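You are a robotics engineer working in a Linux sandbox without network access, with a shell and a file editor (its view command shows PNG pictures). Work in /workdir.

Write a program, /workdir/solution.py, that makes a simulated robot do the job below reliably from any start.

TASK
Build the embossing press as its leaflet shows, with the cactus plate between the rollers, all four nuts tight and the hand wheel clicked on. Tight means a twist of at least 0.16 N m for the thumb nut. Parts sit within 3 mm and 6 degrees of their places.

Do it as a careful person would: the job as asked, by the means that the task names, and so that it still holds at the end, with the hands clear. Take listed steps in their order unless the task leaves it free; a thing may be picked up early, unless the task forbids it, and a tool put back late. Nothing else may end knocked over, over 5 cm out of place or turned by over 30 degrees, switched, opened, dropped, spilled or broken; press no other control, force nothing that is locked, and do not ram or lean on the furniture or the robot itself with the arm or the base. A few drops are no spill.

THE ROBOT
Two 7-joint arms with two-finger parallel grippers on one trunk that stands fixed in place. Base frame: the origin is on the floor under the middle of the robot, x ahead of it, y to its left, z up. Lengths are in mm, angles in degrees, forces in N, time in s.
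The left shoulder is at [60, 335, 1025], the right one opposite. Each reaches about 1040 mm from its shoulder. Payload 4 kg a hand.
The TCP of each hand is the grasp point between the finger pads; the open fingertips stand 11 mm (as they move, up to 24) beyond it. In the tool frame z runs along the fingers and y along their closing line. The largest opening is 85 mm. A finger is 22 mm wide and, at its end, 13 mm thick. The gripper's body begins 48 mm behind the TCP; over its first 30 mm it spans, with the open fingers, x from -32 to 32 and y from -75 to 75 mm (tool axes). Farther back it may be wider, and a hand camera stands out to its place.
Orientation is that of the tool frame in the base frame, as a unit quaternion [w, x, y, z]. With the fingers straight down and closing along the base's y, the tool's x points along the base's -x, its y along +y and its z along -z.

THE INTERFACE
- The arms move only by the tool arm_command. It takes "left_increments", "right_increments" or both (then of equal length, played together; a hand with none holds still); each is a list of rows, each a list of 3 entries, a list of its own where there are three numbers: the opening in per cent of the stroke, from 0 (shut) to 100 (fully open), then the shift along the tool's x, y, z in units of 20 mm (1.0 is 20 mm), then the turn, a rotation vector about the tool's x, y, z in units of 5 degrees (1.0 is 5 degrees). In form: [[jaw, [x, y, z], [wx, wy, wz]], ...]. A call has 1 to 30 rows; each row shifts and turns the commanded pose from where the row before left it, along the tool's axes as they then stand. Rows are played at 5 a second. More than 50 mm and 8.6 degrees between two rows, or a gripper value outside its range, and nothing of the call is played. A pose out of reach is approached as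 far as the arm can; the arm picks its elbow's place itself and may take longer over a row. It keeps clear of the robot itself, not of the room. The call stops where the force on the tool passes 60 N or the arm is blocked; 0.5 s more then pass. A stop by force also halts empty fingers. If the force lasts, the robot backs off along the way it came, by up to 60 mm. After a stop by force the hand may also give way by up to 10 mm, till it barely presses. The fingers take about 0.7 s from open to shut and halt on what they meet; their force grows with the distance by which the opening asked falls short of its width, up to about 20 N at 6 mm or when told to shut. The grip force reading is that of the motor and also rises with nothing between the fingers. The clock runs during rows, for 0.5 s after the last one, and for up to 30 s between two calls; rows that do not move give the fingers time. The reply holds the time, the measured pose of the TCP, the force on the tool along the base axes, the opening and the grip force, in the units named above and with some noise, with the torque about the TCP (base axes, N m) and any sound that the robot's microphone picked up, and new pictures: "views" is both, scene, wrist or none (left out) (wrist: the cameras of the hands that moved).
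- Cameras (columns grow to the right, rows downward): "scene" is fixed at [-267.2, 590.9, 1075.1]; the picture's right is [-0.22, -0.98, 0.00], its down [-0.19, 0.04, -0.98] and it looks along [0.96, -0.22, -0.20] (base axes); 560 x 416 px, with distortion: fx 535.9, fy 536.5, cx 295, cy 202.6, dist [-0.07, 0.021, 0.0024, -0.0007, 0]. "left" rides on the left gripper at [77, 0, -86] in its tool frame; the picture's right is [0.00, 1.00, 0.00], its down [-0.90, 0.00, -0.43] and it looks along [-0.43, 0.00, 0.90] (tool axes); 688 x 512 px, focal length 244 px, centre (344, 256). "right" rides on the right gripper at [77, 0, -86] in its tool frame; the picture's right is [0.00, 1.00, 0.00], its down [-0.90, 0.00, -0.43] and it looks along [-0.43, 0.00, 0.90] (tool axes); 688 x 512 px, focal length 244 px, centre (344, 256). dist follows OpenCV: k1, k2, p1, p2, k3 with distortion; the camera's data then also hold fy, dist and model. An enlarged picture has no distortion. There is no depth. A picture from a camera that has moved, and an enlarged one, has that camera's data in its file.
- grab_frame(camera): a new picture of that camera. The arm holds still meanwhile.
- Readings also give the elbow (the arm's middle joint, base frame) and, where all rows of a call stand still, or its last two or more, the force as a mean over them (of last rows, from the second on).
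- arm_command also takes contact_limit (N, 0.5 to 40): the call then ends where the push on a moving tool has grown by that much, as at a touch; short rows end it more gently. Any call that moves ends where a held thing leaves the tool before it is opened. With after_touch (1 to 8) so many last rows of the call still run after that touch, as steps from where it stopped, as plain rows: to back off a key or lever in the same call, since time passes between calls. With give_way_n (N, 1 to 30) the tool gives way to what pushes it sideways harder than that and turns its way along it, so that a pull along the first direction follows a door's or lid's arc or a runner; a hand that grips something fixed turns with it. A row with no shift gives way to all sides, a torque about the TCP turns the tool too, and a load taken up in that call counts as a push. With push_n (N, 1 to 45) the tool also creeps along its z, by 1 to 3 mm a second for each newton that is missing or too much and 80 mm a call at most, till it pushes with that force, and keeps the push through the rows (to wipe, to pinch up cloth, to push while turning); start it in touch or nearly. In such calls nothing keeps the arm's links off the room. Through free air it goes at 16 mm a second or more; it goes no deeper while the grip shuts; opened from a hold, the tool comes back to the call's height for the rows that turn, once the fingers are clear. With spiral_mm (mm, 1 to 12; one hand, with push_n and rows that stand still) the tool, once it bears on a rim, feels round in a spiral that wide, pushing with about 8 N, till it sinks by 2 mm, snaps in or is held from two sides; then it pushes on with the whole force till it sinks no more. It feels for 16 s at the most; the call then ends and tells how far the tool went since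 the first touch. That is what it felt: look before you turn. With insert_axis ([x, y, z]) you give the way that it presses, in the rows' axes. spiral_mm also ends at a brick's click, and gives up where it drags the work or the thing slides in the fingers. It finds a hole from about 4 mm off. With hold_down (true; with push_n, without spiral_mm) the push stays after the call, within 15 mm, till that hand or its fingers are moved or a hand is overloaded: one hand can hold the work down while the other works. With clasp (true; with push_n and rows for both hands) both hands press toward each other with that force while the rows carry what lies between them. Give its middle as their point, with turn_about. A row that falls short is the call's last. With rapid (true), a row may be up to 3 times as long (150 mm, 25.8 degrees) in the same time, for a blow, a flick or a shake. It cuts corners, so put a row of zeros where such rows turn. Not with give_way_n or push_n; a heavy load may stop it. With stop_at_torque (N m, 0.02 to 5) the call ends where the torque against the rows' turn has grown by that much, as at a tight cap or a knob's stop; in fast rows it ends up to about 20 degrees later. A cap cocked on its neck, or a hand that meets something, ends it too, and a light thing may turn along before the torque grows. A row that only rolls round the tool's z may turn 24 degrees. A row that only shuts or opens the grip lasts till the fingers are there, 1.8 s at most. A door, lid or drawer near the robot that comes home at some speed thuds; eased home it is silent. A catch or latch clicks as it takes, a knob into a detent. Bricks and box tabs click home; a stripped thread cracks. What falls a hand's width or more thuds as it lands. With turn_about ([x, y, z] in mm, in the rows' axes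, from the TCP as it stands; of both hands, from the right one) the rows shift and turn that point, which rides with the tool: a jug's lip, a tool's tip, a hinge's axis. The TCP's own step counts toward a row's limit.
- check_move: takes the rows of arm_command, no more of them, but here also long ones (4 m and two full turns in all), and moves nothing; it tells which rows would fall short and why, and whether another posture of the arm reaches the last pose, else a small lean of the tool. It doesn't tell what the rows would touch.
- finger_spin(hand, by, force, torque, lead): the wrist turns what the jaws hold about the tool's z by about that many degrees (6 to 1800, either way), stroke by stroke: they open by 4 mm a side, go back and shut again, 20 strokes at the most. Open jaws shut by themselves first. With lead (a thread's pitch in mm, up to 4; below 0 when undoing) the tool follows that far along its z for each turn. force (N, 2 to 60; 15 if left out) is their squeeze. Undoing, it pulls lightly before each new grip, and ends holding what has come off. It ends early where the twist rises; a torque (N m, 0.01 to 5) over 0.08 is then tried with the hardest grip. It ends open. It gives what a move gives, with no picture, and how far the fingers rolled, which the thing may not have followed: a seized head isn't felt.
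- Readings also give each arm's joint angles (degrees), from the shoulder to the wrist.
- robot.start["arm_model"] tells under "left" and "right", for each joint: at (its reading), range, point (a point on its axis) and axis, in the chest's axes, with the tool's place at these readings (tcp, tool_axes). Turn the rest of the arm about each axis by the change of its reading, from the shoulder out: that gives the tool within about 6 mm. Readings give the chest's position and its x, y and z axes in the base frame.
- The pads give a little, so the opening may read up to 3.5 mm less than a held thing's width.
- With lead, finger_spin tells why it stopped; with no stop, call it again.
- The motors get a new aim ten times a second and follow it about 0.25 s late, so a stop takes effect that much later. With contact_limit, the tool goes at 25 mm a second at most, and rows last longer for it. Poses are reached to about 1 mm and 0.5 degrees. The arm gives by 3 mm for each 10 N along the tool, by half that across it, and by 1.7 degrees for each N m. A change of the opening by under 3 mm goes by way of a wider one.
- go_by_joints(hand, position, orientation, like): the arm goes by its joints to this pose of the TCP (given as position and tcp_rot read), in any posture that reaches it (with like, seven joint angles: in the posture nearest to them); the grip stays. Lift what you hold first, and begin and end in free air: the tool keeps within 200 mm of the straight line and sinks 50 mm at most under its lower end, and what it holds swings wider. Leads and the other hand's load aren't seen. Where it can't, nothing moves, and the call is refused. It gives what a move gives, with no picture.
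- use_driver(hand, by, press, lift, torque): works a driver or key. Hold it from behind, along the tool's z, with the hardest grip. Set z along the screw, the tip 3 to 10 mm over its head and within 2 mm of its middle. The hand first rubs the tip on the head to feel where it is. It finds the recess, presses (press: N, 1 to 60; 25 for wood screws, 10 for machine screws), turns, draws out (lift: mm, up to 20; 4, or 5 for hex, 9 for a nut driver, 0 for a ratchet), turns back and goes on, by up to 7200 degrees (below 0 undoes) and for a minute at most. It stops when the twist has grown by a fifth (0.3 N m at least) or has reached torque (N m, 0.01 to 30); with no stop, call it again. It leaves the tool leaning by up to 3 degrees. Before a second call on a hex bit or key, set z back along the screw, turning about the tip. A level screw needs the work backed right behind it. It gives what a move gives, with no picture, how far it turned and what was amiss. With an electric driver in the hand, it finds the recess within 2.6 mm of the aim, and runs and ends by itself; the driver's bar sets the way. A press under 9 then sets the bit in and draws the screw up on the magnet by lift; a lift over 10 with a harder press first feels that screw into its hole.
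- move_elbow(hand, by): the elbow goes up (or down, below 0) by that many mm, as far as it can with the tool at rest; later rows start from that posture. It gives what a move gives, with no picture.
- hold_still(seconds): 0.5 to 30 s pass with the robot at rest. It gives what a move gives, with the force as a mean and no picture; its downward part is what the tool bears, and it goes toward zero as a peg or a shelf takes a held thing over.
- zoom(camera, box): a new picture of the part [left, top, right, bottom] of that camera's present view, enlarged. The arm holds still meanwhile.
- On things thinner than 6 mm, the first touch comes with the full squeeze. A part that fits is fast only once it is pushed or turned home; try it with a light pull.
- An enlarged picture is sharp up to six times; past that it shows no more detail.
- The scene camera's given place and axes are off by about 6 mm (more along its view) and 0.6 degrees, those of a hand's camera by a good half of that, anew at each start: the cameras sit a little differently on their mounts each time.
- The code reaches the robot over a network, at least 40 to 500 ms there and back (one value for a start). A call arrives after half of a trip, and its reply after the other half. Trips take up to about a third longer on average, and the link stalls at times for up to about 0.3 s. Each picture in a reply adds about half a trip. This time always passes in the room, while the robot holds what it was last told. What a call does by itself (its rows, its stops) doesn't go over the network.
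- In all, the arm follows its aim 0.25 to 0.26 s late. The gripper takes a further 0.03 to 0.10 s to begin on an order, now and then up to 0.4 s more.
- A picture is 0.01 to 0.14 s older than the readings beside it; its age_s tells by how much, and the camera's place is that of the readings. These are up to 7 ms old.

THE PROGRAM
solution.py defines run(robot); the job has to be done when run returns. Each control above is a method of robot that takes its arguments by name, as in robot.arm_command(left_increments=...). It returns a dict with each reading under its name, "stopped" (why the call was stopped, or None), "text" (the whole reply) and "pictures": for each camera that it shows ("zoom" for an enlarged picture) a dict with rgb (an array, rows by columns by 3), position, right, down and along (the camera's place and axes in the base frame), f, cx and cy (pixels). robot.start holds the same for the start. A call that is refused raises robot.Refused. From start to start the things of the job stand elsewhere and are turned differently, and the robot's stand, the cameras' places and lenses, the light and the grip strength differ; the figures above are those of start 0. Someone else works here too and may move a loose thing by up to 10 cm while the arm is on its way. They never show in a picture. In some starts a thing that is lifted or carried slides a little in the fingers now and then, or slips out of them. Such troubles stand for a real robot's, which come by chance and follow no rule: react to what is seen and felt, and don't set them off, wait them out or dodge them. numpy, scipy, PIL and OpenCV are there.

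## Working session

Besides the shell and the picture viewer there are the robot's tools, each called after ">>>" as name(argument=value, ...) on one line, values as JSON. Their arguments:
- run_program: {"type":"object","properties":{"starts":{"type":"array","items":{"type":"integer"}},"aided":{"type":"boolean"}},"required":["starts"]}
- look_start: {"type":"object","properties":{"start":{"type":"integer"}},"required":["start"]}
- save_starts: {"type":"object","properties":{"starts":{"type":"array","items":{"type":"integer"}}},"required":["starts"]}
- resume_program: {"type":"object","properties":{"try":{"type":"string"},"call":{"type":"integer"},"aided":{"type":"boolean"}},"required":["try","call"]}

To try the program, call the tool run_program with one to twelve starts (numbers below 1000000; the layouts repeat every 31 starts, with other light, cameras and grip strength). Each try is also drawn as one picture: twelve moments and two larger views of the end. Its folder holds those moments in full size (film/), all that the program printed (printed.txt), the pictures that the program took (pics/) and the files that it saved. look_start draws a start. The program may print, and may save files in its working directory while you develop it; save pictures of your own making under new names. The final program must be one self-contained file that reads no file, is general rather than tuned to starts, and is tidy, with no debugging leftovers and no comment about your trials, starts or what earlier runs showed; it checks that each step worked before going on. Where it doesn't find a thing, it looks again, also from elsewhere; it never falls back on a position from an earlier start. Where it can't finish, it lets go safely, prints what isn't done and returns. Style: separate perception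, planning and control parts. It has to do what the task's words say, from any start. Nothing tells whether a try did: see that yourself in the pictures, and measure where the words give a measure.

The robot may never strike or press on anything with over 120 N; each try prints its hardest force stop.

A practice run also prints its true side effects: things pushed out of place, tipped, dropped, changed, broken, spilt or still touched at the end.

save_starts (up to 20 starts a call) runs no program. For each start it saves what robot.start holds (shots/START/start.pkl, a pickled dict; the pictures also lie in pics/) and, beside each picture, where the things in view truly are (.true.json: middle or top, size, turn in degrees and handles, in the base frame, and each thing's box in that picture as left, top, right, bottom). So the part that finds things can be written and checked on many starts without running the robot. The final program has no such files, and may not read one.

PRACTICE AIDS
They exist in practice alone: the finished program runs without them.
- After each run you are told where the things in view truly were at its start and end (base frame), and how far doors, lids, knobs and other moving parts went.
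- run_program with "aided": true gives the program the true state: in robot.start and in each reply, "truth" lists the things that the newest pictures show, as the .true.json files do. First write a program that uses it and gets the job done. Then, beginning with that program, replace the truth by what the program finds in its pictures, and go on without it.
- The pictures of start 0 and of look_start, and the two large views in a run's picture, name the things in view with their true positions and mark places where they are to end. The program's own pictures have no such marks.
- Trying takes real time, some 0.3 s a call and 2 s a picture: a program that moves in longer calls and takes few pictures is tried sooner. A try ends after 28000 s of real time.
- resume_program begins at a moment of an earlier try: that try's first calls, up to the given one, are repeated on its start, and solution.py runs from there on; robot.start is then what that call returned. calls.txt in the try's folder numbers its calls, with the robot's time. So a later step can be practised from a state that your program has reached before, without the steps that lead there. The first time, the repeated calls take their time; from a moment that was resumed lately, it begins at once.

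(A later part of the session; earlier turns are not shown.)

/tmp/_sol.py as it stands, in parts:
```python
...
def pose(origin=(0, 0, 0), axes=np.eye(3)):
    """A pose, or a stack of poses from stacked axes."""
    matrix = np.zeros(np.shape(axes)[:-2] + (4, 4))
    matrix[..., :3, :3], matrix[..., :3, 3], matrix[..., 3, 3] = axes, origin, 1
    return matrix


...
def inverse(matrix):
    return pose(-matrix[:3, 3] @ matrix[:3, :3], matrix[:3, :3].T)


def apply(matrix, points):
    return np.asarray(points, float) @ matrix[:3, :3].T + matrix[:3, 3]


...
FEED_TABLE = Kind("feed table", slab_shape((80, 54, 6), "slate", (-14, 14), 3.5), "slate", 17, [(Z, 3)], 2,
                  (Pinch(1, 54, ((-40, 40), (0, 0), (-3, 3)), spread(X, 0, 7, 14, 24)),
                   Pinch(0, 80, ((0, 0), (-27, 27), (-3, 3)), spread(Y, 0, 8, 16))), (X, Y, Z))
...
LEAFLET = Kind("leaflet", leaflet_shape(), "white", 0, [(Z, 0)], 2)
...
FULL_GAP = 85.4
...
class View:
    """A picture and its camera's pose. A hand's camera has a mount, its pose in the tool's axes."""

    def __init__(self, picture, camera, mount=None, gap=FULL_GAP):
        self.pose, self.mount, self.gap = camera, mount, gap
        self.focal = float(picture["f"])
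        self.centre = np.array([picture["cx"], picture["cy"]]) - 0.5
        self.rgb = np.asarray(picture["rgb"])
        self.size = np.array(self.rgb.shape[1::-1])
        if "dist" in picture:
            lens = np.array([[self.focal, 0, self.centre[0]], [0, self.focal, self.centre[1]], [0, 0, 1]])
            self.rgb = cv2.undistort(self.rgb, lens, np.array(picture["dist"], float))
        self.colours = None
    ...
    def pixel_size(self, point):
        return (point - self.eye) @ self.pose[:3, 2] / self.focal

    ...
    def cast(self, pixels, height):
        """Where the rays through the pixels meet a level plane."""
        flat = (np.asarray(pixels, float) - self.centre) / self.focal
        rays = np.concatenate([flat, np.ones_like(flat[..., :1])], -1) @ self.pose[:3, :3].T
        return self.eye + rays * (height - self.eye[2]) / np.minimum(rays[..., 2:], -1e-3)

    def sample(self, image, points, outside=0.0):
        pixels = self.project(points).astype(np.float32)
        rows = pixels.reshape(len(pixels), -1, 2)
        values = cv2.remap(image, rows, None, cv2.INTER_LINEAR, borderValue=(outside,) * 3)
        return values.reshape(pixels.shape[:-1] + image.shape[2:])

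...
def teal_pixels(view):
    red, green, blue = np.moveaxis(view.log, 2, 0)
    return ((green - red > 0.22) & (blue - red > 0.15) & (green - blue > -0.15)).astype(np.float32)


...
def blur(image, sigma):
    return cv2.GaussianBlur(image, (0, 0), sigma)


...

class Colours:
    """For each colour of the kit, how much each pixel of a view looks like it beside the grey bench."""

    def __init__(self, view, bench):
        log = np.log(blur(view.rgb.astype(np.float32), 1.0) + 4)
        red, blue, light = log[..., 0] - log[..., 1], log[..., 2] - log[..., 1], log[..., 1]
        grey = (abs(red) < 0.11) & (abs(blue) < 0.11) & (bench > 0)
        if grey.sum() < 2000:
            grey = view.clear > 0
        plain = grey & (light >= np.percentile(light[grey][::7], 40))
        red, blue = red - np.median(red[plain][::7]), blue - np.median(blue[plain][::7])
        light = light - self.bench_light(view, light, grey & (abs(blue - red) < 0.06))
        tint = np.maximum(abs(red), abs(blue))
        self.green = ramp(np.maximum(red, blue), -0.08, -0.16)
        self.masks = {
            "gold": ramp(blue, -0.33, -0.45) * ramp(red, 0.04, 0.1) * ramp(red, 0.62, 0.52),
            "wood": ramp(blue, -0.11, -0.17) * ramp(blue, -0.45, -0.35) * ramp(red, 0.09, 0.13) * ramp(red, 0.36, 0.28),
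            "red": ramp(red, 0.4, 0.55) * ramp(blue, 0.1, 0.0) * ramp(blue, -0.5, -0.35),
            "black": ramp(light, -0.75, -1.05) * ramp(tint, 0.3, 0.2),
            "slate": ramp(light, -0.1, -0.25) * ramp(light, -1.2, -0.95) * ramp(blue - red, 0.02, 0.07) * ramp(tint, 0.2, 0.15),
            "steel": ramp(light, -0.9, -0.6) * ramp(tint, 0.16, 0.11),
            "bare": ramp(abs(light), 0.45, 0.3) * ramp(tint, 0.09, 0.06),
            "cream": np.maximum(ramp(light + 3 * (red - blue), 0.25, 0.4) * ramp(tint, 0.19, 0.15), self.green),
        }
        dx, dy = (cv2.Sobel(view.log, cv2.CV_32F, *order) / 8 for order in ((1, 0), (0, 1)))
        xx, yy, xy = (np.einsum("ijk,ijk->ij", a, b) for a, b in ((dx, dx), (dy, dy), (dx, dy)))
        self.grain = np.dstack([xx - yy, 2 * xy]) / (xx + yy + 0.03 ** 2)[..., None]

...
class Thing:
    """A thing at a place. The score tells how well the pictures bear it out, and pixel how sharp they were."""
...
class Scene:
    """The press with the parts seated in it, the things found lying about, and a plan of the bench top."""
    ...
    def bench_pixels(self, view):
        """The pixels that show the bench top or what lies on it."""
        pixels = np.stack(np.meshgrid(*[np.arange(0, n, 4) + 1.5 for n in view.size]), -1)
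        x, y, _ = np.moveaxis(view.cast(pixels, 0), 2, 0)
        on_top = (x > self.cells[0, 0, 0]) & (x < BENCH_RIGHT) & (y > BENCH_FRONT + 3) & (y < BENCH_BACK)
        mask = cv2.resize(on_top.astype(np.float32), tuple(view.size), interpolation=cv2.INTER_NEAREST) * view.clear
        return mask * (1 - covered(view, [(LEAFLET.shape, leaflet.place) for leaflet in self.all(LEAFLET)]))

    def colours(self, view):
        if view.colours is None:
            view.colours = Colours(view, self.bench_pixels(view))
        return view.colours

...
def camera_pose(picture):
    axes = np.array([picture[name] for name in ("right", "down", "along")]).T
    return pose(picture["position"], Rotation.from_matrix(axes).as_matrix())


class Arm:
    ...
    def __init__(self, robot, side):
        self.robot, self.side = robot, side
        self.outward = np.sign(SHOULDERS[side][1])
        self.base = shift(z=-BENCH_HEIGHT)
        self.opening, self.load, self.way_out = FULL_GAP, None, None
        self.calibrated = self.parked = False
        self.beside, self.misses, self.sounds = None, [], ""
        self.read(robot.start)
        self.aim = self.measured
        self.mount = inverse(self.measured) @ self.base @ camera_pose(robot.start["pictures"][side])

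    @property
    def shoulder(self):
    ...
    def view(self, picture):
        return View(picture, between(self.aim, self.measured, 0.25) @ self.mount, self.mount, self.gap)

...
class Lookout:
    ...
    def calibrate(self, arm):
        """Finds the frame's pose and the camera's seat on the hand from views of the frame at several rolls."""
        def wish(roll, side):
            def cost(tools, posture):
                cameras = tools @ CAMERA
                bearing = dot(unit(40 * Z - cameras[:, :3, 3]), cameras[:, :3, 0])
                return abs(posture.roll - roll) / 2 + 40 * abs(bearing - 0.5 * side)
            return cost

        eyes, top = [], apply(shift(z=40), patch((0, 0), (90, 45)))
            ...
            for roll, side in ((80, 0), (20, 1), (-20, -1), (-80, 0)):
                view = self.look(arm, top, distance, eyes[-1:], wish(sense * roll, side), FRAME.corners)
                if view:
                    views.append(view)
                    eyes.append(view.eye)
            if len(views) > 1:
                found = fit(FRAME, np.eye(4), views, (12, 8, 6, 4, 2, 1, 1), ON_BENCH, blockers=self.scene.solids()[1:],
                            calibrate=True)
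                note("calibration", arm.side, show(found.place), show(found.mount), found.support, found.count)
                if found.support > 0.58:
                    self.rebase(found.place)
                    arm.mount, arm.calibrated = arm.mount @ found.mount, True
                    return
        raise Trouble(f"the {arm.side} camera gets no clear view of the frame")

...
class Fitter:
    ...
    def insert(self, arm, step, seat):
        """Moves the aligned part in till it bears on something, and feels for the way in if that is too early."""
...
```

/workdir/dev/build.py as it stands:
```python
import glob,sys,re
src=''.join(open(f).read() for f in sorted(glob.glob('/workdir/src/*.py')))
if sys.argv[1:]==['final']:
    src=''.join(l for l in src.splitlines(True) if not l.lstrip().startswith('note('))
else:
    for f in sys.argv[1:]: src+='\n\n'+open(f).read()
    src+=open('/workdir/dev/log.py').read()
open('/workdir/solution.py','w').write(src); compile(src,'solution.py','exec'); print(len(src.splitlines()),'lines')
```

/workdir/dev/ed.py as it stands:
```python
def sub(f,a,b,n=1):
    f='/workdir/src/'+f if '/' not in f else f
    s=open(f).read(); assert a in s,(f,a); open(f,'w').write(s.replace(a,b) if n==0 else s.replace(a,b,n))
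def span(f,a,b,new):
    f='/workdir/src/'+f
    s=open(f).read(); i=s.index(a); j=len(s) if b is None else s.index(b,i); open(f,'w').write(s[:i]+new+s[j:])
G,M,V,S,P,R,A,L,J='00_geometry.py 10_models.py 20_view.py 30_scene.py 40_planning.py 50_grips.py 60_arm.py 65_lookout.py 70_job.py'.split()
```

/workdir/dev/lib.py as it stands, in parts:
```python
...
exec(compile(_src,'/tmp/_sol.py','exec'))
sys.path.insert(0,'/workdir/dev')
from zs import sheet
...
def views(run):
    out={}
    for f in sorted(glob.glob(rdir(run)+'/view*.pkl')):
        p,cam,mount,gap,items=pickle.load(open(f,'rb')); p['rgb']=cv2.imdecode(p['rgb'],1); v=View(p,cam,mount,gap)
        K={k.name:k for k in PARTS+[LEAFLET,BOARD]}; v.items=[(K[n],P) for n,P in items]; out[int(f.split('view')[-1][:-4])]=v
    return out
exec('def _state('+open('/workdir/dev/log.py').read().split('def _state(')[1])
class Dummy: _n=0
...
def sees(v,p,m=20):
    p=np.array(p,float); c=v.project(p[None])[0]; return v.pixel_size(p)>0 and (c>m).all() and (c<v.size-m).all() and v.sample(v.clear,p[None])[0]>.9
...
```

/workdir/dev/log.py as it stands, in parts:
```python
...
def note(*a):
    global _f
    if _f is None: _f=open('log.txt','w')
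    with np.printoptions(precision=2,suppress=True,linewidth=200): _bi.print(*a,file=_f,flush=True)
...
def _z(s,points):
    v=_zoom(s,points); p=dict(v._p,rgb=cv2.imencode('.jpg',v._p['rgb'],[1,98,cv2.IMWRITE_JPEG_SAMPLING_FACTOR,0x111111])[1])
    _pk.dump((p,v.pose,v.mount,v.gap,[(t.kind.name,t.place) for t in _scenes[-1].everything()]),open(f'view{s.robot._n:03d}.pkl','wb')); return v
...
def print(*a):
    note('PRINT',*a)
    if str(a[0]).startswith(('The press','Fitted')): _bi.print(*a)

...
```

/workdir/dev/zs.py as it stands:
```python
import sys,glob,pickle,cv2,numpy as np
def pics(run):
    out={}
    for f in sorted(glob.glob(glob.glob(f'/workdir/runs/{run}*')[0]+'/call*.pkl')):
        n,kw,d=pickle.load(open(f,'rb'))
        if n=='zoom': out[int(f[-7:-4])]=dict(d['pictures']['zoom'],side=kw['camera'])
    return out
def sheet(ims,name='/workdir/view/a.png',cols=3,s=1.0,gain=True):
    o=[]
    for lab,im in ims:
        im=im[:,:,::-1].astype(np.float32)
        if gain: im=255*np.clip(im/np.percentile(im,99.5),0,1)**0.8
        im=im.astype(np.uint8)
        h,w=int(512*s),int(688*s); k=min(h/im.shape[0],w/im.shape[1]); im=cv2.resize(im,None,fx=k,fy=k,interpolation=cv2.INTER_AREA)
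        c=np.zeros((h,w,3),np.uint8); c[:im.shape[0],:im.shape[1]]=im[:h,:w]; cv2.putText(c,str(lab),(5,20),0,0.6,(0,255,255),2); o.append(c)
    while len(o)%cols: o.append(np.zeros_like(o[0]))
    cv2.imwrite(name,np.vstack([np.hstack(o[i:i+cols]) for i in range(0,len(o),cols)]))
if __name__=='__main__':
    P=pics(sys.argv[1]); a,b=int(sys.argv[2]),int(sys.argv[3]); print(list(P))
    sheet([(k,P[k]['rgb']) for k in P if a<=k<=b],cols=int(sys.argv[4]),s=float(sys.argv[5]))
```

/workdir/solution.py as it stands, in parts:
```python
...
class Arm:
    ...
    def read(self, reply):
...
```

```bash
cd /workdir; export OMP_NUM_THREADS=1 OPENBLAS_NUM_THREADS=1; cat > /tmp/e.py <<'E'
import sys; sys.path.insert(0,'/workdir/dev')
from ed import *
span(S,'class Colours:','        light = light - self.bench_light','''def chroma(view):
    """How much redder and bluer than green each pixel is, and how bright it is, all as logarithms."""
    log = np.log(blur(view.rgb.astype(np.float32), 1.0) + 4)
    return log[..., ::2] - log[..., 1:2], log[..., 1]


def grey_tint(tints, light, candidates, guess, within):
    """The tint that the grey bench has in a picture, near a guess, and the pixels that were taken for it."""
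    grey = (abs(tints - guess).max(2) < within) & (candidates > 0)
    if grey.sum() < 2000:
        return guess, np.ones_like(grey)
    plain = grey & (light >= np.percentile(light[grey][::7], 40))
    return np.median(tints[plain][::7], axis=0), grey


class Colours:
    """For each colour of the kit, how much each pixel of a view looks like it beside the grey bench."""

    def __init__(self, view, bench):
        tints, light = chroma(view)
        neutral, grey = grey_tint(tints, light, bench, view.tint, 0.11)
        red, blue = np.moveaxis(tints - neutral, 2, 0)
''')
sub(V,'''    """A picture and its camera's pose. A hand's camera has a mount, its pose in the tool's axes."""

    def __init__(self, picture, camera, mount=None, gap=FULL_GAP):
        self.pose, self.mount, self.gap = camera, mount, gap''','''    """A picture, its camera's pose and its colour cast. A hand's camera has a mount, its pose in the tool's axes."""

    def __init__(self, picture, camera, mount=None, gap=FULL_GAP, tint=np.zeros(2)):
        self.pose, self.mount, self.gap, self.tint = camera, mount, gap, tint''')
sub(A,'@ self.mount, self.mount, self.gap)','@ self.mount, self.mount, self.gap, self.tint)')
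sub(A,'''        self.mount = inverse(self.measured) @ self.base @ camera_pose(robot.start["pictures"][side])
''','''        self.mount = inverse(self.measured) @ self.base @ camera_pose(robot.start["pictures"][side])
        self.tint = np.zeros(2)
''')
sub(L,'''                    arm.mount, arm.calibrated = arm.mount @ found.mount, True
''','''                    arm.mount, arm.tint, arm.calibrated = arm.mount @ found.mount, self.scene.cast_of(views), True
''')
sub(L,'''"""Finds the frame's pose and the camera's seat on the hand from views of the frame at several rolls."""''','''"""Finds the frame's pose, and the camera's seat and colour cast, from views of the frame at several rolls."""''')
sub(S,'''    def colours(self, view):
''','''    def cast_of(self, views):
        """The colour cast of the camera that took some wide views of the bench."""
        return np.median([grey_tint(*chroma(view), self.bench_pixels(view), np.zeros(2), 0.22)[0] for view in views], axis=0)

    def colours(self, view):
''')
sub('/workdir/dev/log.py',"p=dict(v._p,rgb=","p=dict(v._p,tint=v.tint,rgb=")
sub('/workdir/dev/lib.py',"v=View(p,cam,mount,gap)\n","v=View(p,cam,mount,gap,p.get('tint',np.zeros(2)))\n")
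sub(L,'''                note("calibration", arm.side,''','''                note("calibration", arm.side, self.scene.cast_of(views),''')
E
python3 /tmp/e.py; cat > /tmp/col3.py <<'E'
import sys; sys.path.insert(0,'/workdir/dev')
from lib import *
for run in sys.argv[1:]:
    V=views(run); sc=Scene(); ids=sorted(V)
    first=[V[i] for i in ids[1:5]]; t=sc.cast_of(first); print(run,t)
    v=first[0]; tints,light=chroma(v); te=teal_pixels(v)>0; print('teal', np.percentile(tints[te]-t,[10,50,90],axis=0).T)
    n=0
    for i,v in V.items():
        v.tint=t
        sc.things=[Thing(k,P) for k,P in v.items if k is LEAFLET]
        for k,P in v.items:
            if k is FEED_TABLE and P[2,3]<30 and sees(v,P[:3,3],60) and v.pixel_size(P[:3,3])>.2 and n<12:
                pts=apply(P,[(x,y,3*np.sign(P[2,2])) for x in(-28,-20,0,20,28) for y in(-15,15)]); n+=1
                print(run,i,'mask %.2f'%np.median(v.sample(sc.colours(v).masks['slate'],pts)),P[:3,3].round(), sc.colours(v).masks['slate'].dtype); break
E
python3 /tmp/col3.py 024_start132 025_start132 023_start119
```

```text
024_start132 [ 0.12 -0.09]
teal [[-0.7  -0.59 -0.49]
 [-0.08 -0.03  0.  ]]
024_start132 108 mask 1.00 [-282.   77.    9.] float32
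024_start132 112 mask 0.99 [-282.   77.    9.] float32
024_start132 118 mask 1.00 [-282.   77.    9.] float32
024_start132 161 mask 1.00 [-285.   79.   11.] float32
024_start132 163 mask 1.00 [-285.   79.   11.] float32
024_start132 169 mask 1.00 [287. -86.   3.] float32
025_start132 [ 0.12 -0.08]
teal [[-0.78 -0.57 -0.42]
 [-0.12 -0.05 -0.  ]]
025_start132 193 mask 1.00 [-282.   77.    9.] float32
025_start132 195 mask 1.00 [-282.   77.    9.] float32
025_start132 197 mask 0.67 [-284.   77.   12.] float32
025_start132 199 mask 1.00 [-284.   77.   12.] float32
025_start132 205 mask 1.00 [-283.   76.   14.] float32
025_start132 207 mask 1.00 [-283.   76.   14.] float32
025_start132 209 mask 1.00 [-285.   77.   12.] float32
025_start132 212 mask 1.00 [-285.   77.   12.] float32
025_start132 223 mask 0.97 [-283.   77.   13.] float32
025_start132 225 mask 1.00 [-283.   77.   13.] float32
025_start132 229 mask 1.00 [-285.   76.   11.] float32
025_start132 231 mask 1.00 [-285.   76.   11.] float32
023_start119 [-0.1  0.1]
teal [[-0.72 -0.58 -0.47]
 [-0.07 -0.03 -0.01]]
023_start119 139 mask 1.00 [332. 138.   3.] float32
023_start119 141 mask 1.00 [332. 138.   3.] float32
023_start119 143 mask 1.00 [334. 139.   3.] float32
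023_start119 152 mask 1.00 [-289.  119.   10.] float32
023_start119 154 mask 1.00 [-289.  119.   10.] float32
023_start119 165 mask 1.00 [-287.  120.   11.] float32
023_start119 183 mask 1.00 [188. -51.   3.] float32
023_start119 185 mask 1.00 [188. -51.   3.] float32
023_start119 206 mask 1.00 [334. 139.   3.] float32
023_start119 208 mask 1.00 [334. 139.   3.] float32
023_start119 221 mask 1.00 [335. 149.   3.] float32
023_start119 224 mask 1.00 [335. 149.   3.] float32
```

```bash
cd /workdir; python3 dev/build.py; python3 -c "import ast;ast.parse(open('solution.py').read())"; wc -l solution.py
```

```text
2812 lines
2812 solution.py
```

>>> run_program(starts=[172,184,163,133,134,135,136,137,138,139,140,142])

```text
start 172: the program ran to its end; ended at 2130 s after 655 calls; force stops 0; side effects: none; picture: runs/026_start172/film.png
truly, at the start (base frame, mm): brass bearing block middle [630.0, -358.0, 756.0], turned -121.0 degrees; brass bearing block middle [677.0, -403.0, 756.0], turned -6.0 degrees; brass bearing block middle [580.0, -425.0, 756.0], turned -133.0 degrees; brass bearing block middle [633.0, -263.0, 756.0], turned -162.0 degrees; steel roller middle [625.0, 85.0, 761.0], turned -102.0 degrees; black roller middle [648.0, 147.0, 761.0], turned -102.0 degrees; cactus embossing plate middle [750.0, -100.0, 759.0], turned -90.0 degrees; feed table middle [916.0, 199.0, 743.0], turned -131.0 degrees; yellow cap bar middle [693.0, -259.0, 745.0], turned -115.0 degrees; feed table middle [564.0, -185.0, 750.0], turned 35.0 degrees; yellow cap bar middle [756.0, 301.0, 745.0], turned -119.0 degrees; thumb nut middle [740.0, 211.0, 747.0], turned 1.0 degrees; thumb nut middle [758.0, 137.0, 747.0], turned -19.0 degrees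; thumb nut middle [790.0, 203.0, 747.0], turned -30.0 degrees; thumb nut middle [829.0, 149.0, 747.0], turned 34.0 degrees; red hand wheel middle [765.0, -393.0, 771.0], turned -76.0 degrees
truly, at the end (base frame, mm): brass bearing block middle [595.0, -100.0, 766.0], turned -90.0 degrees; brass bearing block middle [595.0, -100.0, 799.0], turned 90.0 degrees; brass bearing block middle [675.0, -100.0, 766.0], turned -90.0 degrees; brass bearing block middle [675.0, -100.0, 799.0], turned -90.0 degrees; steel roller middle [626.0, -99.0, 777.0], turned -90.0 degrees; black roller middle [635.0, -100.0, 809.0], turned -90.0 degrees; cactus embossing plate middle [635.0, -99.0, 793.0], turned -90.0 degrees; feed table middle [635.0, -158.0, 787.0], turned -90.0 degrees; yellow cap bar middle [674.0, -100.0, 820.0], turned -90.0 degrees; feed table middle [635.0, -42.0, 787.0], turned -90.0 degrees; yellow cap bar middle [596.0, -101.0, 820.0], turned -90.0 degrees; thumb nut middle [595.0, -71.0, 832.0], turned -45.0 degrees; thumb nut middle [675.0, -71.0, 832.0], turned -65.0 degrees; thumb nut middle [595.0, -129.0, 832.0], turned -82.0 degrees; thumb nut middle [675.0, -129.0, 832.0], turned 179.0 degrees; red hand wheel middle [569.0, -99.0, 777.0], turned -90.0 degrees
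The press is built.

start 184: the program ran to its end; ended at 1671 s after 515 calls; force stops 0; side effects: ep block0 on the floor; picture: runs/026_start184/film.png
truly, at the start (base frame, mm): brass bearing block middle [560.0, -30.0, 756.0], turned 2.0 degrees; brass bearing block middle [618.0, -343.0, 756.0], turned 174.0 degrees; brass bearing block middle [561.0, -438.0, 756.0], turned -91.0 degrees; brass bearing block middle [556.0, -148.0, 756.0], turned -90.0 degrees; steel roller middle [620.0, 42.0, 761.0], turned -78.0 degrees; black roller middle [616.0, 108.0, 761.0], turned -78.0 degrees; cactus embossing plate middle [717.0, -108.0, 757.0], turned 95.0 degrees; feed table middle [888.0, 123.0, 743.0], turned 145.0 degrees; yellow cap bar middle [553.0, -294.0, 745.0], turned 124.0 degrees; feed table middle [582.0, -256.0, 753.0], turned -174.0 degrees; yellow cap bar middle [843.0, 218.0, 745.0], turned -137.0 degrees; thumb nut middle [747.0, 174.0, 747.0], turned -35.0 degrees; thumb nut middle [726.0, 102.0, 747.0], turned 19.0 degrees; thumb nut middle [820.0, 158.0, 747.0], turned 0.0 degrees; thumb nut middle [791.0, 111.0, 747.0], turned 40.0 degrees; red hand wheel middle [642.0, -452.0, 771.0], turned -109.0 degrees
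truly, at the end (base frame, mm): brass bearing block middle [439.0, 266.0, 14.0], turned 62.0 degrees; brass bearing block middle [675.0, -150.0, 766.0], turned -90.0 degrees; brass bearing block middle [595.0, -150.0, 766.0], turned -90.0 degrees; brass bearing block middle [675.0, -150.0, 799.0], turned 90.0 degrees; steel roller middle [626.0, -150.0, 777.0], turned -90.0 degrees; black roller middle [616.0, 109.0, 761.0], turned -78.0 degrees; cactus embossing plate middle [717.0, -108.0, 757.0], turned 96.0 degrees; feed table middle [888.0, 123.0, 743.0], turned 145.0 degrees; yellow cap bar middle [553.0, -294.0, 745.0], turned 124.0 degrees; feed table middle [582.0, -256.0, 753.0], turned -174.0 degrees; yellow cap bar middle [843.0, 218.0, 745.0], turned -137.0 degrees; thumb nut middle [747.0, 174.0, 747.0], turned -35.0 degrees; thumb nut middle [726.0, 102.0, 747.0], turned 19.0 degrees; thumb nut middle [820.0, 158.0, 747.0], turned 0.0 degrees; thumb nut middle [791.0, 111.0, 747.0], turned 40.0 degrees; red hand wheel middle [642.0, -452.0, 771.0], turned -109.0 degrees

start 163: the program ran to its end; ended at 730 s after 315 calls; force stops 0; side effects: none; picture: runs/026_start163/film.png
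truly, at the start (base frame, mm): brass bearing block middle [296.0, -541.0, 756.0], turned 102.0 degrees; brass bearing block middle [351.0, -862.0, 756.0], turned -71.0 degrees; brass bearing block middle [295.0, -628.0, 756.0], turned 36.0 degrees; brass bearing block middle [245.0, -660.0, 756.0], turned 76.0 degrees; steel roller middle [489.0, -320.0, 761.0], turned -150.0 degrees; black roller middle [551.0, -295.0, 761.0], turned -150.0 degrees; cactus embossing plate middle [481.0, -565.0, 759.0], turned -131.0 degrees; feed table middle [669.0, -337.0, 752.0], turned 52.0 degrees; yellow cap bar middle [207.0, -741.0, 745.0], turned -56.0 degrees; feed table middle [151.0, -628.0, 743.0], turned 24.0 degrees; yellow cap bar middle [841.0, -372.0, 745.0], turned 141.0 degrees; thumb nut middle [728.0, -362.0, 747.0], turned -67.0 degrees; thumb nut middle [764.0, -497.0, 747.0], turned -46.0 degrees; thumb nut middle [746.0, -423.0, 747.0], turned -144.0 degrees; red hand wheel middle [326.0, -800.0, 771.0], turned -118.0 degrees; wheel block middle [323.0, -797.0, 747.0], turned -118.0 degrees
truly, at the end (base frame, mm): brass bearing block middle [442.0, -513.0, 766.0], turned -135.0 degrees; brass bearing block middle [386.0, -456.0, 799.0], turned 45.0 degrees; brass bearing block middle [386.0, -456.0, 766.0], turned 45.0 degrees; brass bearing block middle [442.0, -513.0, 799.0], turned -135.0 degrees; steel roller middle [408.0, -478.0, 777.0], turned -135.0 degrees; black roller middle [414.0, -484.0, 809.0], turned -135.0 degrees; cactus embossing plate middle [415.0, -483.0, 793.0], turned -135.0 degrees; feed table middle [454.0, -443.0, 787.0], turned -135.0 degrees; yellow cap bar middle [220.0, -614.0, 748.0], turned -164.0 degrees; feed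 table middle [373.0, -526.0, 787.0], turned -135.0 degrees; yellow cap bar middle [441.0, -513.0, 820.0], turned -135.0 degrees; thumb nut middle [728.0, -362.0, 747.0], turned -67.0 degrees; thumb nut middle [672.0, -375.0, 747.0], turned -68.0 degrees; thumb nut middle [764.0, -497.0, 747.0], turned -46.0 degrees; thumb nut middle [746.0, -423.0, 747.0], turned -144.0 degrees; red hand wheel middle [326.0, -800.0, 771.0], turned -118.0 degrees
rocess_time()>900: raise TimeoutError('dev cpu limit')
                               ^^^^^^^^^^^^^^^^^^^^^^^^^^^^^^^^^^^
TimeoutError: dev cpu limit

start 133: the program ran to its end; ended at 1657 s after 484 calls; force stops 0; side effects: none; picture: runs/026_start133/film.png
truly, at the start (base frame, mm): brass bearing block middle [389.0, 502.0, 756.0], turned 14.0 degrees; brass bearing block middle [641.0, 315.0, 756.0], turned 5.0 degrees; brass bearing block middle [709.0, 329.0, 756.0], turned 10.0 degrees; brass bearing block middle [588.0, 270.0, 756.0], turned -58.0 degrees; steel roller middle [332.0, 561.0, 761.0], turned -41.0 degrees; black roller middle [288.0, 611.0, 761.0], turned -41.0 degrees; cactus embossing plate middle [597.0, 536.0, 759.0], turned -43.0 degrees; feed table middle [483.0, 846.0, 751.0], turned 154.0 degrees; yellow cap bar middle [690.0, 167.0, 745.0], turned -45.0 degrees; feed table middle [765.0, 220.0, 743.0], turned -138.0 degrees; yellow cap bar middle [375.0, 680.0, 745.0], turned 164.0 degrees; thumb nut middle [403.0, 756.0, 747.0], turned 48.0 degrees; thumb nut middle [443.0, 721.0, 747.0], turned 37.0 degrees; thumb nut middle [369.0, 815.0, 747.0], turned 61.0 degrees; thumb nut middle [498.0, 803.0, 747.0], turned -101.0 degrees; red hand wheel middle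 [805.0, 343.0, 771.0], turned -33.0 degrees
truly, at the end (base frame, mm): brass bearing block middle [548.0, 477.0, 766.0], turned -45.0 degrees; brass bearing block middle [549.0, 477.0, 799.0], turned -45.0 degrees; brass bearing block middle [492.0, 420.0, 799.0], turned -45.0 degrees; brass bearing block middle [491.0, 421.0, 766.0], turned -45.0 degrees; steel roller middle [513.0, 443.0, 777.0], turned -45.0 degrees; black roller middle [520.0, 449.0, 809.0], turned -45.0 degrees; cactus embossing plate middle [520.0, 449.0, 793.0], turned -45.0 degrees; feed table middle [561.0, 408.0, 787.0], turned 135.0 degrees; yellow cap bar middle [491.0, 422.0, 820.0], turned 135.0 degrees; feed table middle [479.0, 490.0, 787.0], turned -45.0 degrees; yellow cap bar middle [548.0, 476.0, 820.0], turned 135.0 degrees; thumb nut middle [528.0, 498.0, 832.0], turned -6.0 degrees; thumb nut middle [569.0, 457.0, 832.0], turned -20.0 degrees; thumb nut middle [471.0, 441.0, 832.0], turned -10.0 degrees; thumb nut middle [512.0, 400.0, 832.0], turned 101.0 degrees; red hand wheel middle [473.0, 402.0, 777.0], turned -45.0 degrees
The press is built.

start 134: the program ran to its end; ended at 2372 s after 542 calls; force stops 0; side effects: none; picture: runs/026_start134/film.png
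truly, at the start (base frame, mm): brass bearing block middle [641.0, 203.0, 756.0], turned 148.0 degrees; brass bearing block middle [798.0, 188.0, 756.0], turned -76.0 degrees; brass bearing block middle [487.0, 361.0, 756.0], turned -81.0 degrees; brass bearing block middle [641.0, 418.0, 756.0], turned -34.0 degrees; steel roller middle [415.0, 563.0, 761.0], turned -16.0 degrees; black roller middle [355.0, 590.0, 761.0], turned -16.0 degrees; cactus embossing plate middle [624.0, 510.0, 759.0], turned 137.0 degrees; feed table middle [412.0, 760.0, 752.0], turned 55.0 degrees; yellow cap bar middle [561.0, 285.0, 745.0], turned 144.0 degrees; feed table middle [716.0, 226.0, 743.0], turned -137.0 degrees; yellow cap bar middle [524.0, 837.0, 745.0], turned -129.0 degrees; thumb nut middle [524.0, 774.0, 747.0], turned 46.0 degrees; thumb nut middle [446.0, 674.0, 747.0], turned -119.0 degrees; thumb nut middle [396.0, 783.0, 747.0], turned 68.0 degrees; thumb nut middle [473.0, 713.0, 747.0], turned 54.0 degrees; red hand wheel middle [808.0, 299.0, 771.0], turned -44.0 degrees
truly, at the end (base frame, mm): brass bearing block middle [584.0, 442.0, 799.0], turned 135.0 degrees; brass bearing block middle [527.0, 385.0, 799.0], turned 135.0 degrees; brass bearing block middle [584.0, 442.0, 766.0], turned -45.0 degrees; brass bearing block middle [527.0, 385.0, 766.0], turned -45.0 degrees; steel roller middle [549.0, 408.0, 777.0], turned -45.0 degrees; black roller middle [555.0, 414.0, 809.0], turned -45.0 degrees; cactus embossing plate middle [555.0, 415.0, 793.0], turned -45.0 degrees; feed table middle [515.0, 455.0, 787.0], turned 135.0 degrees; yellow cap bar middle [584.0, 441.0, 820.0], turned 135.0 degrees; feed table middle [596.0, 373.0, 787.0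], turned 135.0 degrees; yellow cap bar middle [527.0, 386.0, 820.0], turned 135.0 degrees; thumb nut middle [547.0, 365.0, 832.0], turned -115.0 degrees; thumb nut middle [563.0, 462.0, 832.0], turned -170.0 degrees; thumb nut middle [506.0, 406.0, 832.0], turned 19.0 degrees; thumb nut middle [604.0, 421.0, 832.0], turned 1.0 degrees; red hand wheel middle [508.0, 367.0, 777.0], turned -45.0 degrees
The press is built.

start 135: the program ran to its end; ended at 1720 s after 451 calls; force stops 0; side effects: none; picture: runs/026_start135/film.png
truly, at the start (base frame, mm): brass bearing block middle [564.0, 299.0, 756.0], turned 95.0 degrees; brass bearing block middle [624.0, 213.0, 756.0], turned -88.0 degrees; brass bearing block middle [759.0, 189.0, 756.0], turned 28.0 degrees; brass bearing block middle [684.0, 204.0, 756.0], turned -153.0 degrees; steel roller middle [431.0, 485.0, 761.0], turned -56.0 degrees; black roller middle [402.0, 545.0, 761.0], turned -56.0 degrees; cactus embossing plate middle [653.0, 454.0, 759.0], turned -49.0 degrees; feed table middle [525.0, 744.0, 743.0], turned -14.0 degrees; yellow cap bar middle [926.0, 278.0, 745.0], turned 137.0 degrees; feed table middle [755.0, 337.0, 759.0], turned -49.0 degrees; yellow cap bar middle [542.0, 800.0, 745.0], turned -20.0 degrees; thumb nut middle [430.0, 715.0, 747.0], turned 51.0 degrees; thumb nut middle [472.0, 628.0, 747.0], turned 38.0 degrees; thumb nut middle [476.0, 763.0, 747.0], turned 39.0 degrees; thumb nut middle [484.0, 694.0, 747.0], turned 30.0 degrees; red hand wheel middle [835.0, 211.0, 771.0], turned -47.0 degrees
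truly, at the end (base frame, mm): brass bearing block middle [619.0, 407.0, 766.0], turned 135.0 degrees; brass bearing block middle [563.0, 350.0, 766.0], turned -45.0 degrees; brass bearing block middle [562.0, 350.0, 799.0], turned -45.0 degrees; brass bearing block middle [619.0, 406.0, 799.0], turned 135.0 degrees; steel roller middle [585.0, 372.0, 777.0], turned -45.0 degrees; black roller middle [591.0, 378.0, 809.0], turned -45.0 degrees; cactus embossing plate middle [590.0, 378.0, 793.0], turned -45.0 degrees; feed table middle [631.0, 337.0, 787.0], turned 135.0 degrees; yellow cap bar middle [562.0, 350.0, 820.0], turned 134.0 degrees; feed table middle [550.0, 419.0, 787.0], turned -45.0 degrees; yellow cap bar middle [618.0, 406.0, 820.0], turned 135.0 degrees; thumb nut middle [639.0, 386.0, 832.0], turned 30.0 degrees; thumb nut middle [598.0, 427.0, 832.0], turned -13.0 degrees; thumb nut middle [583.0, 329.0, 832.0], turned 12.0 degrees; thumb nut middle [542.0, 370.0, 832.0], turned 115.0 degrees; red hand wheel middle [544.0, 331.0, 777.0], turned -45.0 degrees
The press is built.

start 136: the program ran to its end; ended at 1985 s after 663 calls; force stops 0; side effects: none; picture: runs/026_start136/film.png
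truly, at the start (base frame, mm): brass bearing block middle [570.0, 223.0, 756.0], turned 10.0 degrees; brass bearing block middle [507.0, 293.0, 756.0], turned -176.0 degrees; brass bearing block middle [855.0, 307.0, 756.0], turned 124.0 degrees; brass bearing block middle [698.0, 73.0, 756.0], turned -18.0 degrees; steel roller middle [381.0, 508.0, 761.0], turned -51.0 degrees; black roller middle [347.0, 565.0, 761.0], turned -51.0 degrees; cactus embossing plate middle [586.0, 469.0, 759.0], turned -41.0 degrees; feed table middle [502.0, 777.0, 750.0], turned 28.0 degrees; yellow cap bar middle [779.0, 287.0, 745.0], turned -61.0 degrees; feed table middle [786.0, 170.0, 743.0], turned 95.0 degrees; yellow cap bar middle [395.0, 403.0, 745.0], turned -105.0 degrees; thumb nut middle [394.0, 705.0, 747.0], turned 51.0 degrees; thumb nut middle [447.0, 653.0, 747.0], turned 58.0 degrees; thumb nut middle [476.0, 805.0, 747.0], turned -2.0 degrees; thumb nut middle [487.0, 685.0, 747.0], turned 33.0 degrees; red hand wheel middle [646.0, 259.0, 771.0], turned -25.0 degrees
truly, at the end (base frame, mm): brass bearing block middle [549.0, 406.0, 766.0], turned -45.0 degrees; brass bearing block middle [492.0, 350.0, 766.0], turned -45.0 degrees; brass bearing block middle [492.0, 350.0, 799.0], turned 135.0 degrees; brass bearing block middle [549.0, 407.0, 799.0], turned -45.0 degrees; steel roller middle [514.0, 372.0, 777.0], turned -45.0 degrees; black roller middle [520.0, 379.0, 809.0], turned -45.0 degrees; cactus embossing plate middle [521.0, 378.0, 793.0], turned -45.0 degrees; feed table middle [560.0, 337.0, 787.0], turned -45.0 degrees; yellow cap bar middle [492.0, 350.0, 820.0], turned 134.0 degrees; feed table middle [479.0, 419.0, 787.0], turned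 -45.0 degrees; yellow cap bar middle [549.0, 406.0, 820.0], turned -45.0 degrees; thumb nut middle [528.0, 427.0, 832.0], turned -10.0 degrees; thumb nut middle [569.0, 386.0, 832.0], turned -4.0 degrees; thumb nut middle [512.0, 329.0, 832.0], turned -5.0 degrees; thumb nut middle [471.0, 370.0, 832.0], turned -154.0 degrees; red hand wheel middle [473.0, 332.0, 777.0], turned -45.0 degrees
The press is built.

start 137: the program ran to its end; ended at 1532 s after 464 calls; force stops 0; side effects: none; picture: runs/026_start137/film.png
truly, at the start (base frame, mm): brass bearing block middle [362.0, -602.0, 756.0], turned -152.0 degrees; brass bearing block middle [269.0, -749.0, 756.0], turned -167.0 degrees; brass bearing block middle [328.0, -472.0, 756.0], turned -59.0 degrees; brass bearing block middle [271.0, -558.0, 756.0], turned 147.0 degrees; steel roller middle [584.0, -268.0, 761.0], turned -133.0 degrees; black roller middle [636.0, -226.0, 761.0], turned -133.0 degrees; cactus embossing plate middle [531.0, -519.0, 759.0], turned -133.0 degrees; feed table middle [667.0, -350.0, 758.0], turned 63.0 degrees; yellow cap bar middle [228.0, -528.0, 745.0], turned -145.0 degrees; feed table middle [247.0, -652.0, 743.0], turned -152.0 degrees; yellow cap bar middle [857.0, -424.0, 745.0], turned 70.0 degrees; thumb nut middle [761.0, -309.0, 747.0], turned -72.0 degrees; thumb nut middle [801.0, -361.0, 747.0], turned -51.0 degrees; thumb nut middle [572.0, -394.0, 747.0], turned -48.0 degrees; red hand wheel middle [345.0, -728.0, 771.0], turned -128.0 degrees; embossing press leaflet middle [631.0, -631.0, 873.0], turned -135.0 degrees
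truly, at the end (base frame, mm): brass bearing block middle [478.0, -478.0, 799.0], turned -135.0 degrees; brass bearing block middle [421.0, -420.0, 799.0], turned -135.0 degrees; brass bearing block middle [478.0, -477.0, 766.0], turned -135.0 degrees; brass bearing block middle [421.0, -420.0, 766.0], turned -135.0 degrees; steel roller middle [443.0, -443.0, 777.0], turned -135.0 degrees; black roller middle [449.0, -449.0, 809.0], turned -135.0 degrees; cactus embossing plate middle [451.0, -449.0, 793.0], turned -135.0 degrees; feed table middle [490.0, -409.0, 787.0], turned 45.0 degrees; yellow cap bar middle [477.0, -478.0, 820.0], turned -135.0 degrees; feed table middle [408.0, -490.0, 787.0], turned -135.0 degrees; yellow cap bar middle [420.0, -421.0, 820.0], turned 45.0 degrees; thumb nut middle [441.0, -400.0, 832.0], turned -138.0 degrees; thumb nut middle [457.0, -498.0, 832.0], turned -105.0 degrees; thumb nut middle [400.0, -441.0, 832.0], turned -14.0 degrees; thumb nut middle [498.0, -457.0, 832.0], turned -86.0 degrees; red hand wheel middle [402.0, -402.0, 777.0], turned -135.0 degrees
The press is built.

start 138: the program ran to its end; ended at 1952 s after 605 calls; force stops 0; side effects: none; picture: runs/026_start138/film.png
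truly, at the start (base frame, mm): brass bearing block middle [675.0, 203.0, 756.0], turned 61.0 degrees; brass bearing block middle [543.0, 290.0, 756.0], turned 64.0 degrees; brass bearing block middle [487.0, 348.0, 756.0], turned 171.0 degrees; brass bearing block middle [835.0, 143.0, 756.0], turned 57.0 degrees; steel roller middle [408.0, 476.0, 761.0], turned -64.0 degrees; black roller middle [388.0, 539.0, 761.0], turned -64.0 degrees; cactus embossing plate middle [652.0, 466.0, 759.0], turned -44.0 degrees; feed table middle [551.0, 798.0, 753.0], turned -131.0 degrees; yellow cap bar middle [733.0, 229.0, 745.0], turned 133.0 degrees; feed table middle [685.0, 309.0, 750.0], turned 55.0 degrees; yellow cap bar middle [547.0, 816.0, 745.0], turned -91.0 degrees; thumb nut middle [439.0, 642.0, 747.0], turned 32.0 degrees; thumb nut middle [499.0, 627.0, 747.0], turned 70.0 degrees; thumb nut middle [440.0, 751.0, 747.0], turned 41.0 degrees; thumb nut middle [560.0, 714.0, 747.0], turned 64.0 degrees; red hand wheel middle [895.0, 285.0, 771.0], turned -39.0 degrees
truly, at the end (base frame, mm): brass bearing block middle [619.0, 406.0, 799.0], turned -45.0 degrees; brass bearing block middle [562.0, 349.0, 766.0], turned -45.0 degrees; brass bearing block middle [619.0, 407.0, 766.0], turned 135.0 degrees; brass bearing block middle [563.0, 350.0, 799.0], turned 135.0 degrees; steel roller middle [585.0, 372.0, 777.0], turned -45.0 degrees; black roller middle [591.0, 378.0, 809.0], turned -45.0 degrees; cactus embossing plate middle [591.0, 378.0, 793.0], turned -44.0 degrees; feed table middle [549.0, 419.0, 787.0], turned 135.0 degrees; yellow cap bar middle [618.0, 406.0, 820.0], turned 135.0 degrees; feed table middle [631.0, 337.0, 787.0], turned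 -45.0 degrees; yellow cap bar middle [562.0, 350.0, 820.0], turned -46.0 degrees; thumb nut middle [598.0, 427.0, 832.0], turned -49.0 degrees; thumb nut middle [639.0, 386.0, 832.0], turned 58.0 degrees; thumb nut middle [542.0, 370.0, 832.0], turned -29.0 degrees; thumb nut middle [583.0, 329.0, 832.0], turned -74.0 degrees; red hand wheel middle [544.0, 331.0, 777.0], turned -45.0 degrees
The press is built.

start 139: the program ran to its end; ended at 1790 s after 568 calls; force stops 0; side effects: none; picture: runs/026_start139/film.png
truly, at the start (base frame, mm): brass bearing block middle [544.0, 445.0, 756.0], turned -50.0 degrees; brass bearing block middle [733.0, 219.0, 756.0], turned -58.0 degrees; brass bearing block middle [664.0, 218.0, 756.0], turned 155.0 degrees; brass bearing block middle [683.0, 95.0, 756.0], turned -72.0 degrees; steel roller middle [344.0, 475.0, 761.0], turned -39.0 degrees; black roller middle [299.0, 524.0, 761.0], turned -39.0 degrees; cactus embossing plate middle [601.0, 459.0, 759.0], turned -45.0 degrees; feed table middle [442.0, 718.0, 757.0], turned -162.0 degrees; yellow cap bar middle [470.0, 303.0, 745.0], turned -70.0 degrees; feed table middle [476.0, 286.0, 753.0], turned -55.0 degrees; yellow cap bar middle [407.0, 575.0, 745.0], turned 146.0 degrees; thumb nut middle [515.0, 755.0, 747.0], turned 27.0 degrees; thumb nut middle [421.0, 648.0, 747.0], turned 49.0 degrees; thumb nut middle [403.0, 748.0, 747.0], turned 36.0 degrees; red hand wheel middle [820.0, 252.0, 771.0], turned -35.0 degrees; pegged tall cactus half middle [292.0, 670.0, 806.0], turned 45.0 degrees
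truly, at the end (base frame, mm): brass bearing block middle [548.0, 407.0, 766.0], turned 135.0 degrees; brass bearing block middle [492.0, 350.0, 799.0], turned -45.0 degrees; brass bearing block middle [491.0, 350.0, 766.0], turned 135.0 degrees; brass bearing block middle [549.0, 407.0, 799.0], turned 135.0 degrees; steel roller middle [513.0, 372.0, 777.0], turned -45.0 degrees; black roller middle [520.0, 378.0, 809.0], turned -45.0 degrees; cactus embossing plate middle [518.0, 379.0, 793.0], turned -45.0 degrees; feed table middle [479.0, 419.0, 787.0], turned 135.0 degrees; yellow cap bar middle [492.0, 349.0, 820.0], turned -45.0 degrees; feed table middle [561.0, 337.0, 787.0], turned -45.0 degrees; yellow cap bar middle [547.0, 407.0, 820.0], turned 135.0 degrees; thumb nut middle [512.0, 329.0, 832.0], turned -136.0 degrees; thumb nut middle [528.0, 427.0, 832.0], turned 4.0 degrees; thumb nut middle [569.0, 386.0, 832.0], turned -34.0 degrees; thumb nut middle [471.0, 370.0, 832.0], turned 0.0 degrees; red hand wheel middle [472.0, 331.0, 777.0], turned -45.0 degrees
truly, parts that move: door turns from 0 (shut) to 100 (open) degrees: 0 at the start, 0 to 0 on the way, 0 at the end
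solution.py:2664: UserWarning: Gimbal lock detected. Setting third angle to zero since it is not possible to uniquely determine all angles.
  self.handler.relay(thing, transfer)
The press is built.

start 140: the program ran to its end; ended at 1750 s after 616 calls; force stops 0; side effects: none; picture: runs/026_start140/film.png
truly, at the start (base frame, mm): brass bearing block middle [614.0, 286.0, 756.0], turned -122.0 degrees; brass bearing block middle [555.0, 291.0, 756.0], turned 130.0 degrees; brass bearing block middle [379.0, 406.0, 756.0], turned 57.0 degrees; brass bearing block middle [492.0, 301.0, 756.0], turned -14.0 degrees; steel roller middle [350.0, 491.0, 761.0], turned -38.0 degrees; black roller middle [304.0, 539.0, 761.0], turned -38.0 degrees; cactus embossing plate middle [550.0, 512.0, 759.0], turned -43.0 degrees; feed table middle [392.0, 630.0, 756.0], turned 147.0 degrees; yellow cap bar middle [787.0, 261.0, 745.0], turned 93.0 degrees; feed table middle [743.0, 179.0, 743.0], turned 129.0 degrees; yellow cap bar middle [388.0, 577.0, 745.0], turned -34.0 degrees; thumb nut middle [319.0, 669.0, 747.0], turned 54.0 degrees; thumb nut middle [379.0, 705.0, 747.0], turned 59.0 degrees; thumb nut middle [483.0, 803.0, 747.0], turned 52.0 degrees; thumb nut middle [447.0, 745.0, 747.0], turned 24.0 degrees; red hand wheel middle [672.0, 250.0, 771.0], turned -39.0 degrees
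truly, at the end (base frame, mm): brass bearing block middle [456.0, 385.0, 799.0], turned 135.0 degrees; brass bearing block middle [513.0, 442.0, 799.0], turned 135.0 degrees; brass bearing block middle [513.0, 442.0, 766.0], turned -45.0 degrees; brass bearing block middle [456.0, 385.0, 766.0], turned -45.0 degrees; steel roller middle [478.0, 407.0, 777.0], turned -45.0 degrees; black roller middle [485.0, 414.0, 809.0], turned -45.0 degrees; cactus embossing plate middle [484.0, 414.0, 793.0], turned -46.0 degrees; feed table middle [525.0, 373.0, 787.0], turned 135.0 degrees; yellow cap bar middle [455.0, 386.0, 820.0], turned -45.0 degrees; feed table middle [443.0, 455.0, 787.0], turned 135.0 degrees; yellow cap bar middle [513.0, 442.0, 820.0], turned -45.0 degrees; thumb nut middle [492.0, 462.0, 832.0], turned 41.0 degrees; thumb nut middle [533.0, 421.0, 832.0], turned -1.0 degrees; thumb nut middle [477.0, 365.0, 832.0], turned -96.0 degrees; thumb nut middle [436.0, 406.0, 832.0], turned 8.0 degrees; red hand wheel middle [437.0, 367.0, 777.0], turned -45.0 degrees
The press is built.

start 142: the program ran to its end; ended at 1931 s after 546 calls; force stops 0; side effects: none; picture: runs/026_start142/film.png
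truly, at the start (base frame, mm): brass bearing block middle [741.0, 130.0, 756.0], turned -102.0 degrees; brass bearing block middle [597.0, 251.0, 756.0], turned 29.0 degrees; brass bearing block middle [555.0, 294.0, 756.0], turned -80.0 degrees; brass bearing block middle [698.0, 243.0, 756.0], turned 33.0 degrees; steel roller middle [457.0, 514.0, 761.0], turned -39.0 degrees; black roller middle [412.0, 563.0, 761.0], turned -39.0 degrees; cactus embossing plate middle [672.0, 459.0, 759.0], turned -45.0 degrees; feed table middle [478.0, 371.0, 749.0], turned -76.0 degrees; yellow cap bar middle [726.0, 190.0, 745.0], turned -142.0 degrees; feed table middle [781.0, 350.0, 759.0], turned -45.0 degrees; yellow cap bar middle [351.0, 589.0, 745.0], turned 45.0 degrees; thumb nut middle [495.0, 612.0, 747.0], turned 54.0 degrees; thumb nut middle [451.0, 692.0, 747.0], turned 119.0 degrees; thumb nut middle [612.0, 770.0, 747.0], turned -124.0 degrees; thumb nut middle [525.0, 722.0, 747.0], turned -63.0 degrees; red hand wheel middle [855.0, 203.0, 771.0], turned -80.0 degrees
truly, at the end (base frame, mm): brass bearing block middle [619.0, 407.0, 799.0], turned -45.0 degrees; brass bearing block middle [562.0, 350.0, 799.0], turned -45.0 degrees; brass bearing block middle [619.0, 407.0, 766.0], turned -45.0 degrees; brass bearing block middle [562.0, 350.0, 766.0], turned -46.0 degrees; steel roller middle [584.0, 372.0, 777.0], turned -45.0 degrees; black roller middle [590.0, 378.0, 809.0], turned -45.0 degrees; cactus embossing plate middle [590.0, 378.0, 793.0], turned -46.0 degrees; feed table middle [550.0, 419.0, 787.0], turned -45.0 degrees; yellow cap bar middle [563.0, 350.0, 820.0], turned 134.0 degrees; feed table middle [632.0, 337.0, 787.0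], turned 135.0 degrees; yellow cap bar middle [618.0, 406.0, 820.0], turned -45.0 degrees; thumb nut middle [598.0, 427.0, 832.0], turned 15.0 degrees; thumb nut middle [639.0, 386.0, 832.0], turned 67.0 degrees; thumb nut middle [583.0, 329.0, 832.0], turned 35.0 degrees; thumb nut middle [542.0, 370.0, 832.0], turned -134.0 degrees; red hand wheel middle [543.0, 332.0, 777.0], turned -45.0 degrees
The press is built.
```

```bash
cd /workdir; for s in 172 184 163 133 134 135 136 137 138 139 140 142; do echo "== $s $(tail -1 runs/026_start$s/log.txt)"; grep -E "PRINT|DRAG|dragged|DOUBT" runs/026_start$s/log.txt | grep -v "Not done" | uniq -c | cut -c1-160; done
```

```text
== 172 real 2466.5265374183655 cpu 364.133033229
      1 PRINT steel roller: the right arm was stopped on its way
      1 PRINT steel roller: the steel roller didn't come up
      1 PRINT upper front block: the bearing block is no longer where it was
      1 DRAG cap bar left [-400.0 121.7 35.1 90.0 0.0 180.0] [25.98 15.    0.  ]
      1 dragged [21.74 14.34  0.2 ] [-1.5 -1.   3.2]
      1 PRINT The press is built.
== 184 real 2207.134893655777 cpu 575.552963909
      1 PRINT lower back block: the right arm was stopped on its way
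      1 PRINT steel roller: the steel roller didn't come up
      1 PRINT upper front block: the right arm was stopped on its way
     11 PRINT upper front block: no bearing block can be found
== 163 real 2705.0119774341583 cpu 1523.403066145
      1 PRINT back cap bar: the right arm was stopped on its way
      1 DRAG cap bar right [232.5 -52.5 42.9 89.1 13.0 172.4] [ 0. 30.  0.]
      1 dragged [ 2.28 28.71 -6.4 ] [ 1.2  -0.21  0.4 ]
      1 DRAG cap bar right [229.3 -50.0 42.9 89.1 13.0 172.4] [ 0. 30.  0.]
== 133 real 1667.6217682361603 cpu 153.843649541
      1 PRINT The press is built.
== 134 real 2621.4692471027374 cpu 317.794197285
      1 PRINT right feed table: the fingers didn't close on the feed table
      1 PRINT cactus plate: the fingers didn't close on the cactus plate
      1 PRINT cactus plate: the cactus plate can't be taken hold of
      1 DRAG cactus plate left [-19.4 134.2 48.0 -60.0 0.0 180.0] [  0.31 -28.    -0.  ]
      1 dragged [ -0.12 -26.59  -5.8 ] [0.28 1.56 4.  ]
      1 PRINT thumb nut 1: the thumb nut has left the hand
      1 PRINT The press is built.
== 135 real 1678.449096441269 cpu 145.262255634
      1 PRINT The press is built.
== 136 real 2157.17631649971 cpu 221.209296312
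      1 PRINT upper front block: the left arm was stopped on its way
      1 PRINT upper front block: the bearing block didn't come up
      2 PRINT thumb nut 3: the thumb nut didn't come up
      1 PRINT The press is built.
== 137 real 1740.6337954998016 cpu 176.669039026
      1 PRINT The press is built.
== 138 real 2053.8826234340668 cpu 186.516581065
      1 PRINT upper front block: the bearing block didn't come up
      1 PRINT left feed table: the feed table didn't come up
      1 PRINT cactus plate: the cactus plate didn't come up
      1 PRINT thumb nut 1: the thumb nut didn't come up
      1 PRINT thumb nut 4: the thumb nut didn't come up
      1 PRINT The press is built.
== 139 real 2105.9380979537964 cpu 217.188520364
      1 PRINT lower front block: the bearing block has left the hand
      1 PRINT steel roller: the steel roller has left the hand
      1 PRINT upper back block: the left arm was stopped on its way
      1 PRINT The press is built.
== 140 real 1998.0470478534698 cpu 207.829209453
      1 PRINT left feed table: the feed table didn't come up
      1 PRINT cactus plate: the left arm was stopped on its way
      1 PRINT thumb nut 3: the left arm was stopped on its way
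      1 PRINT The press is built.
== 142 real 2039.7653925418854 cpu 189.705164295
      1 PRINT lower front block: the bearing block is no longer where it was
      1 PRINT right feed table: the fingers didn't close on the feed table
      2 PRINT right feed table: the left arm was stopped on its way
      1 PRINT The press is built.
```

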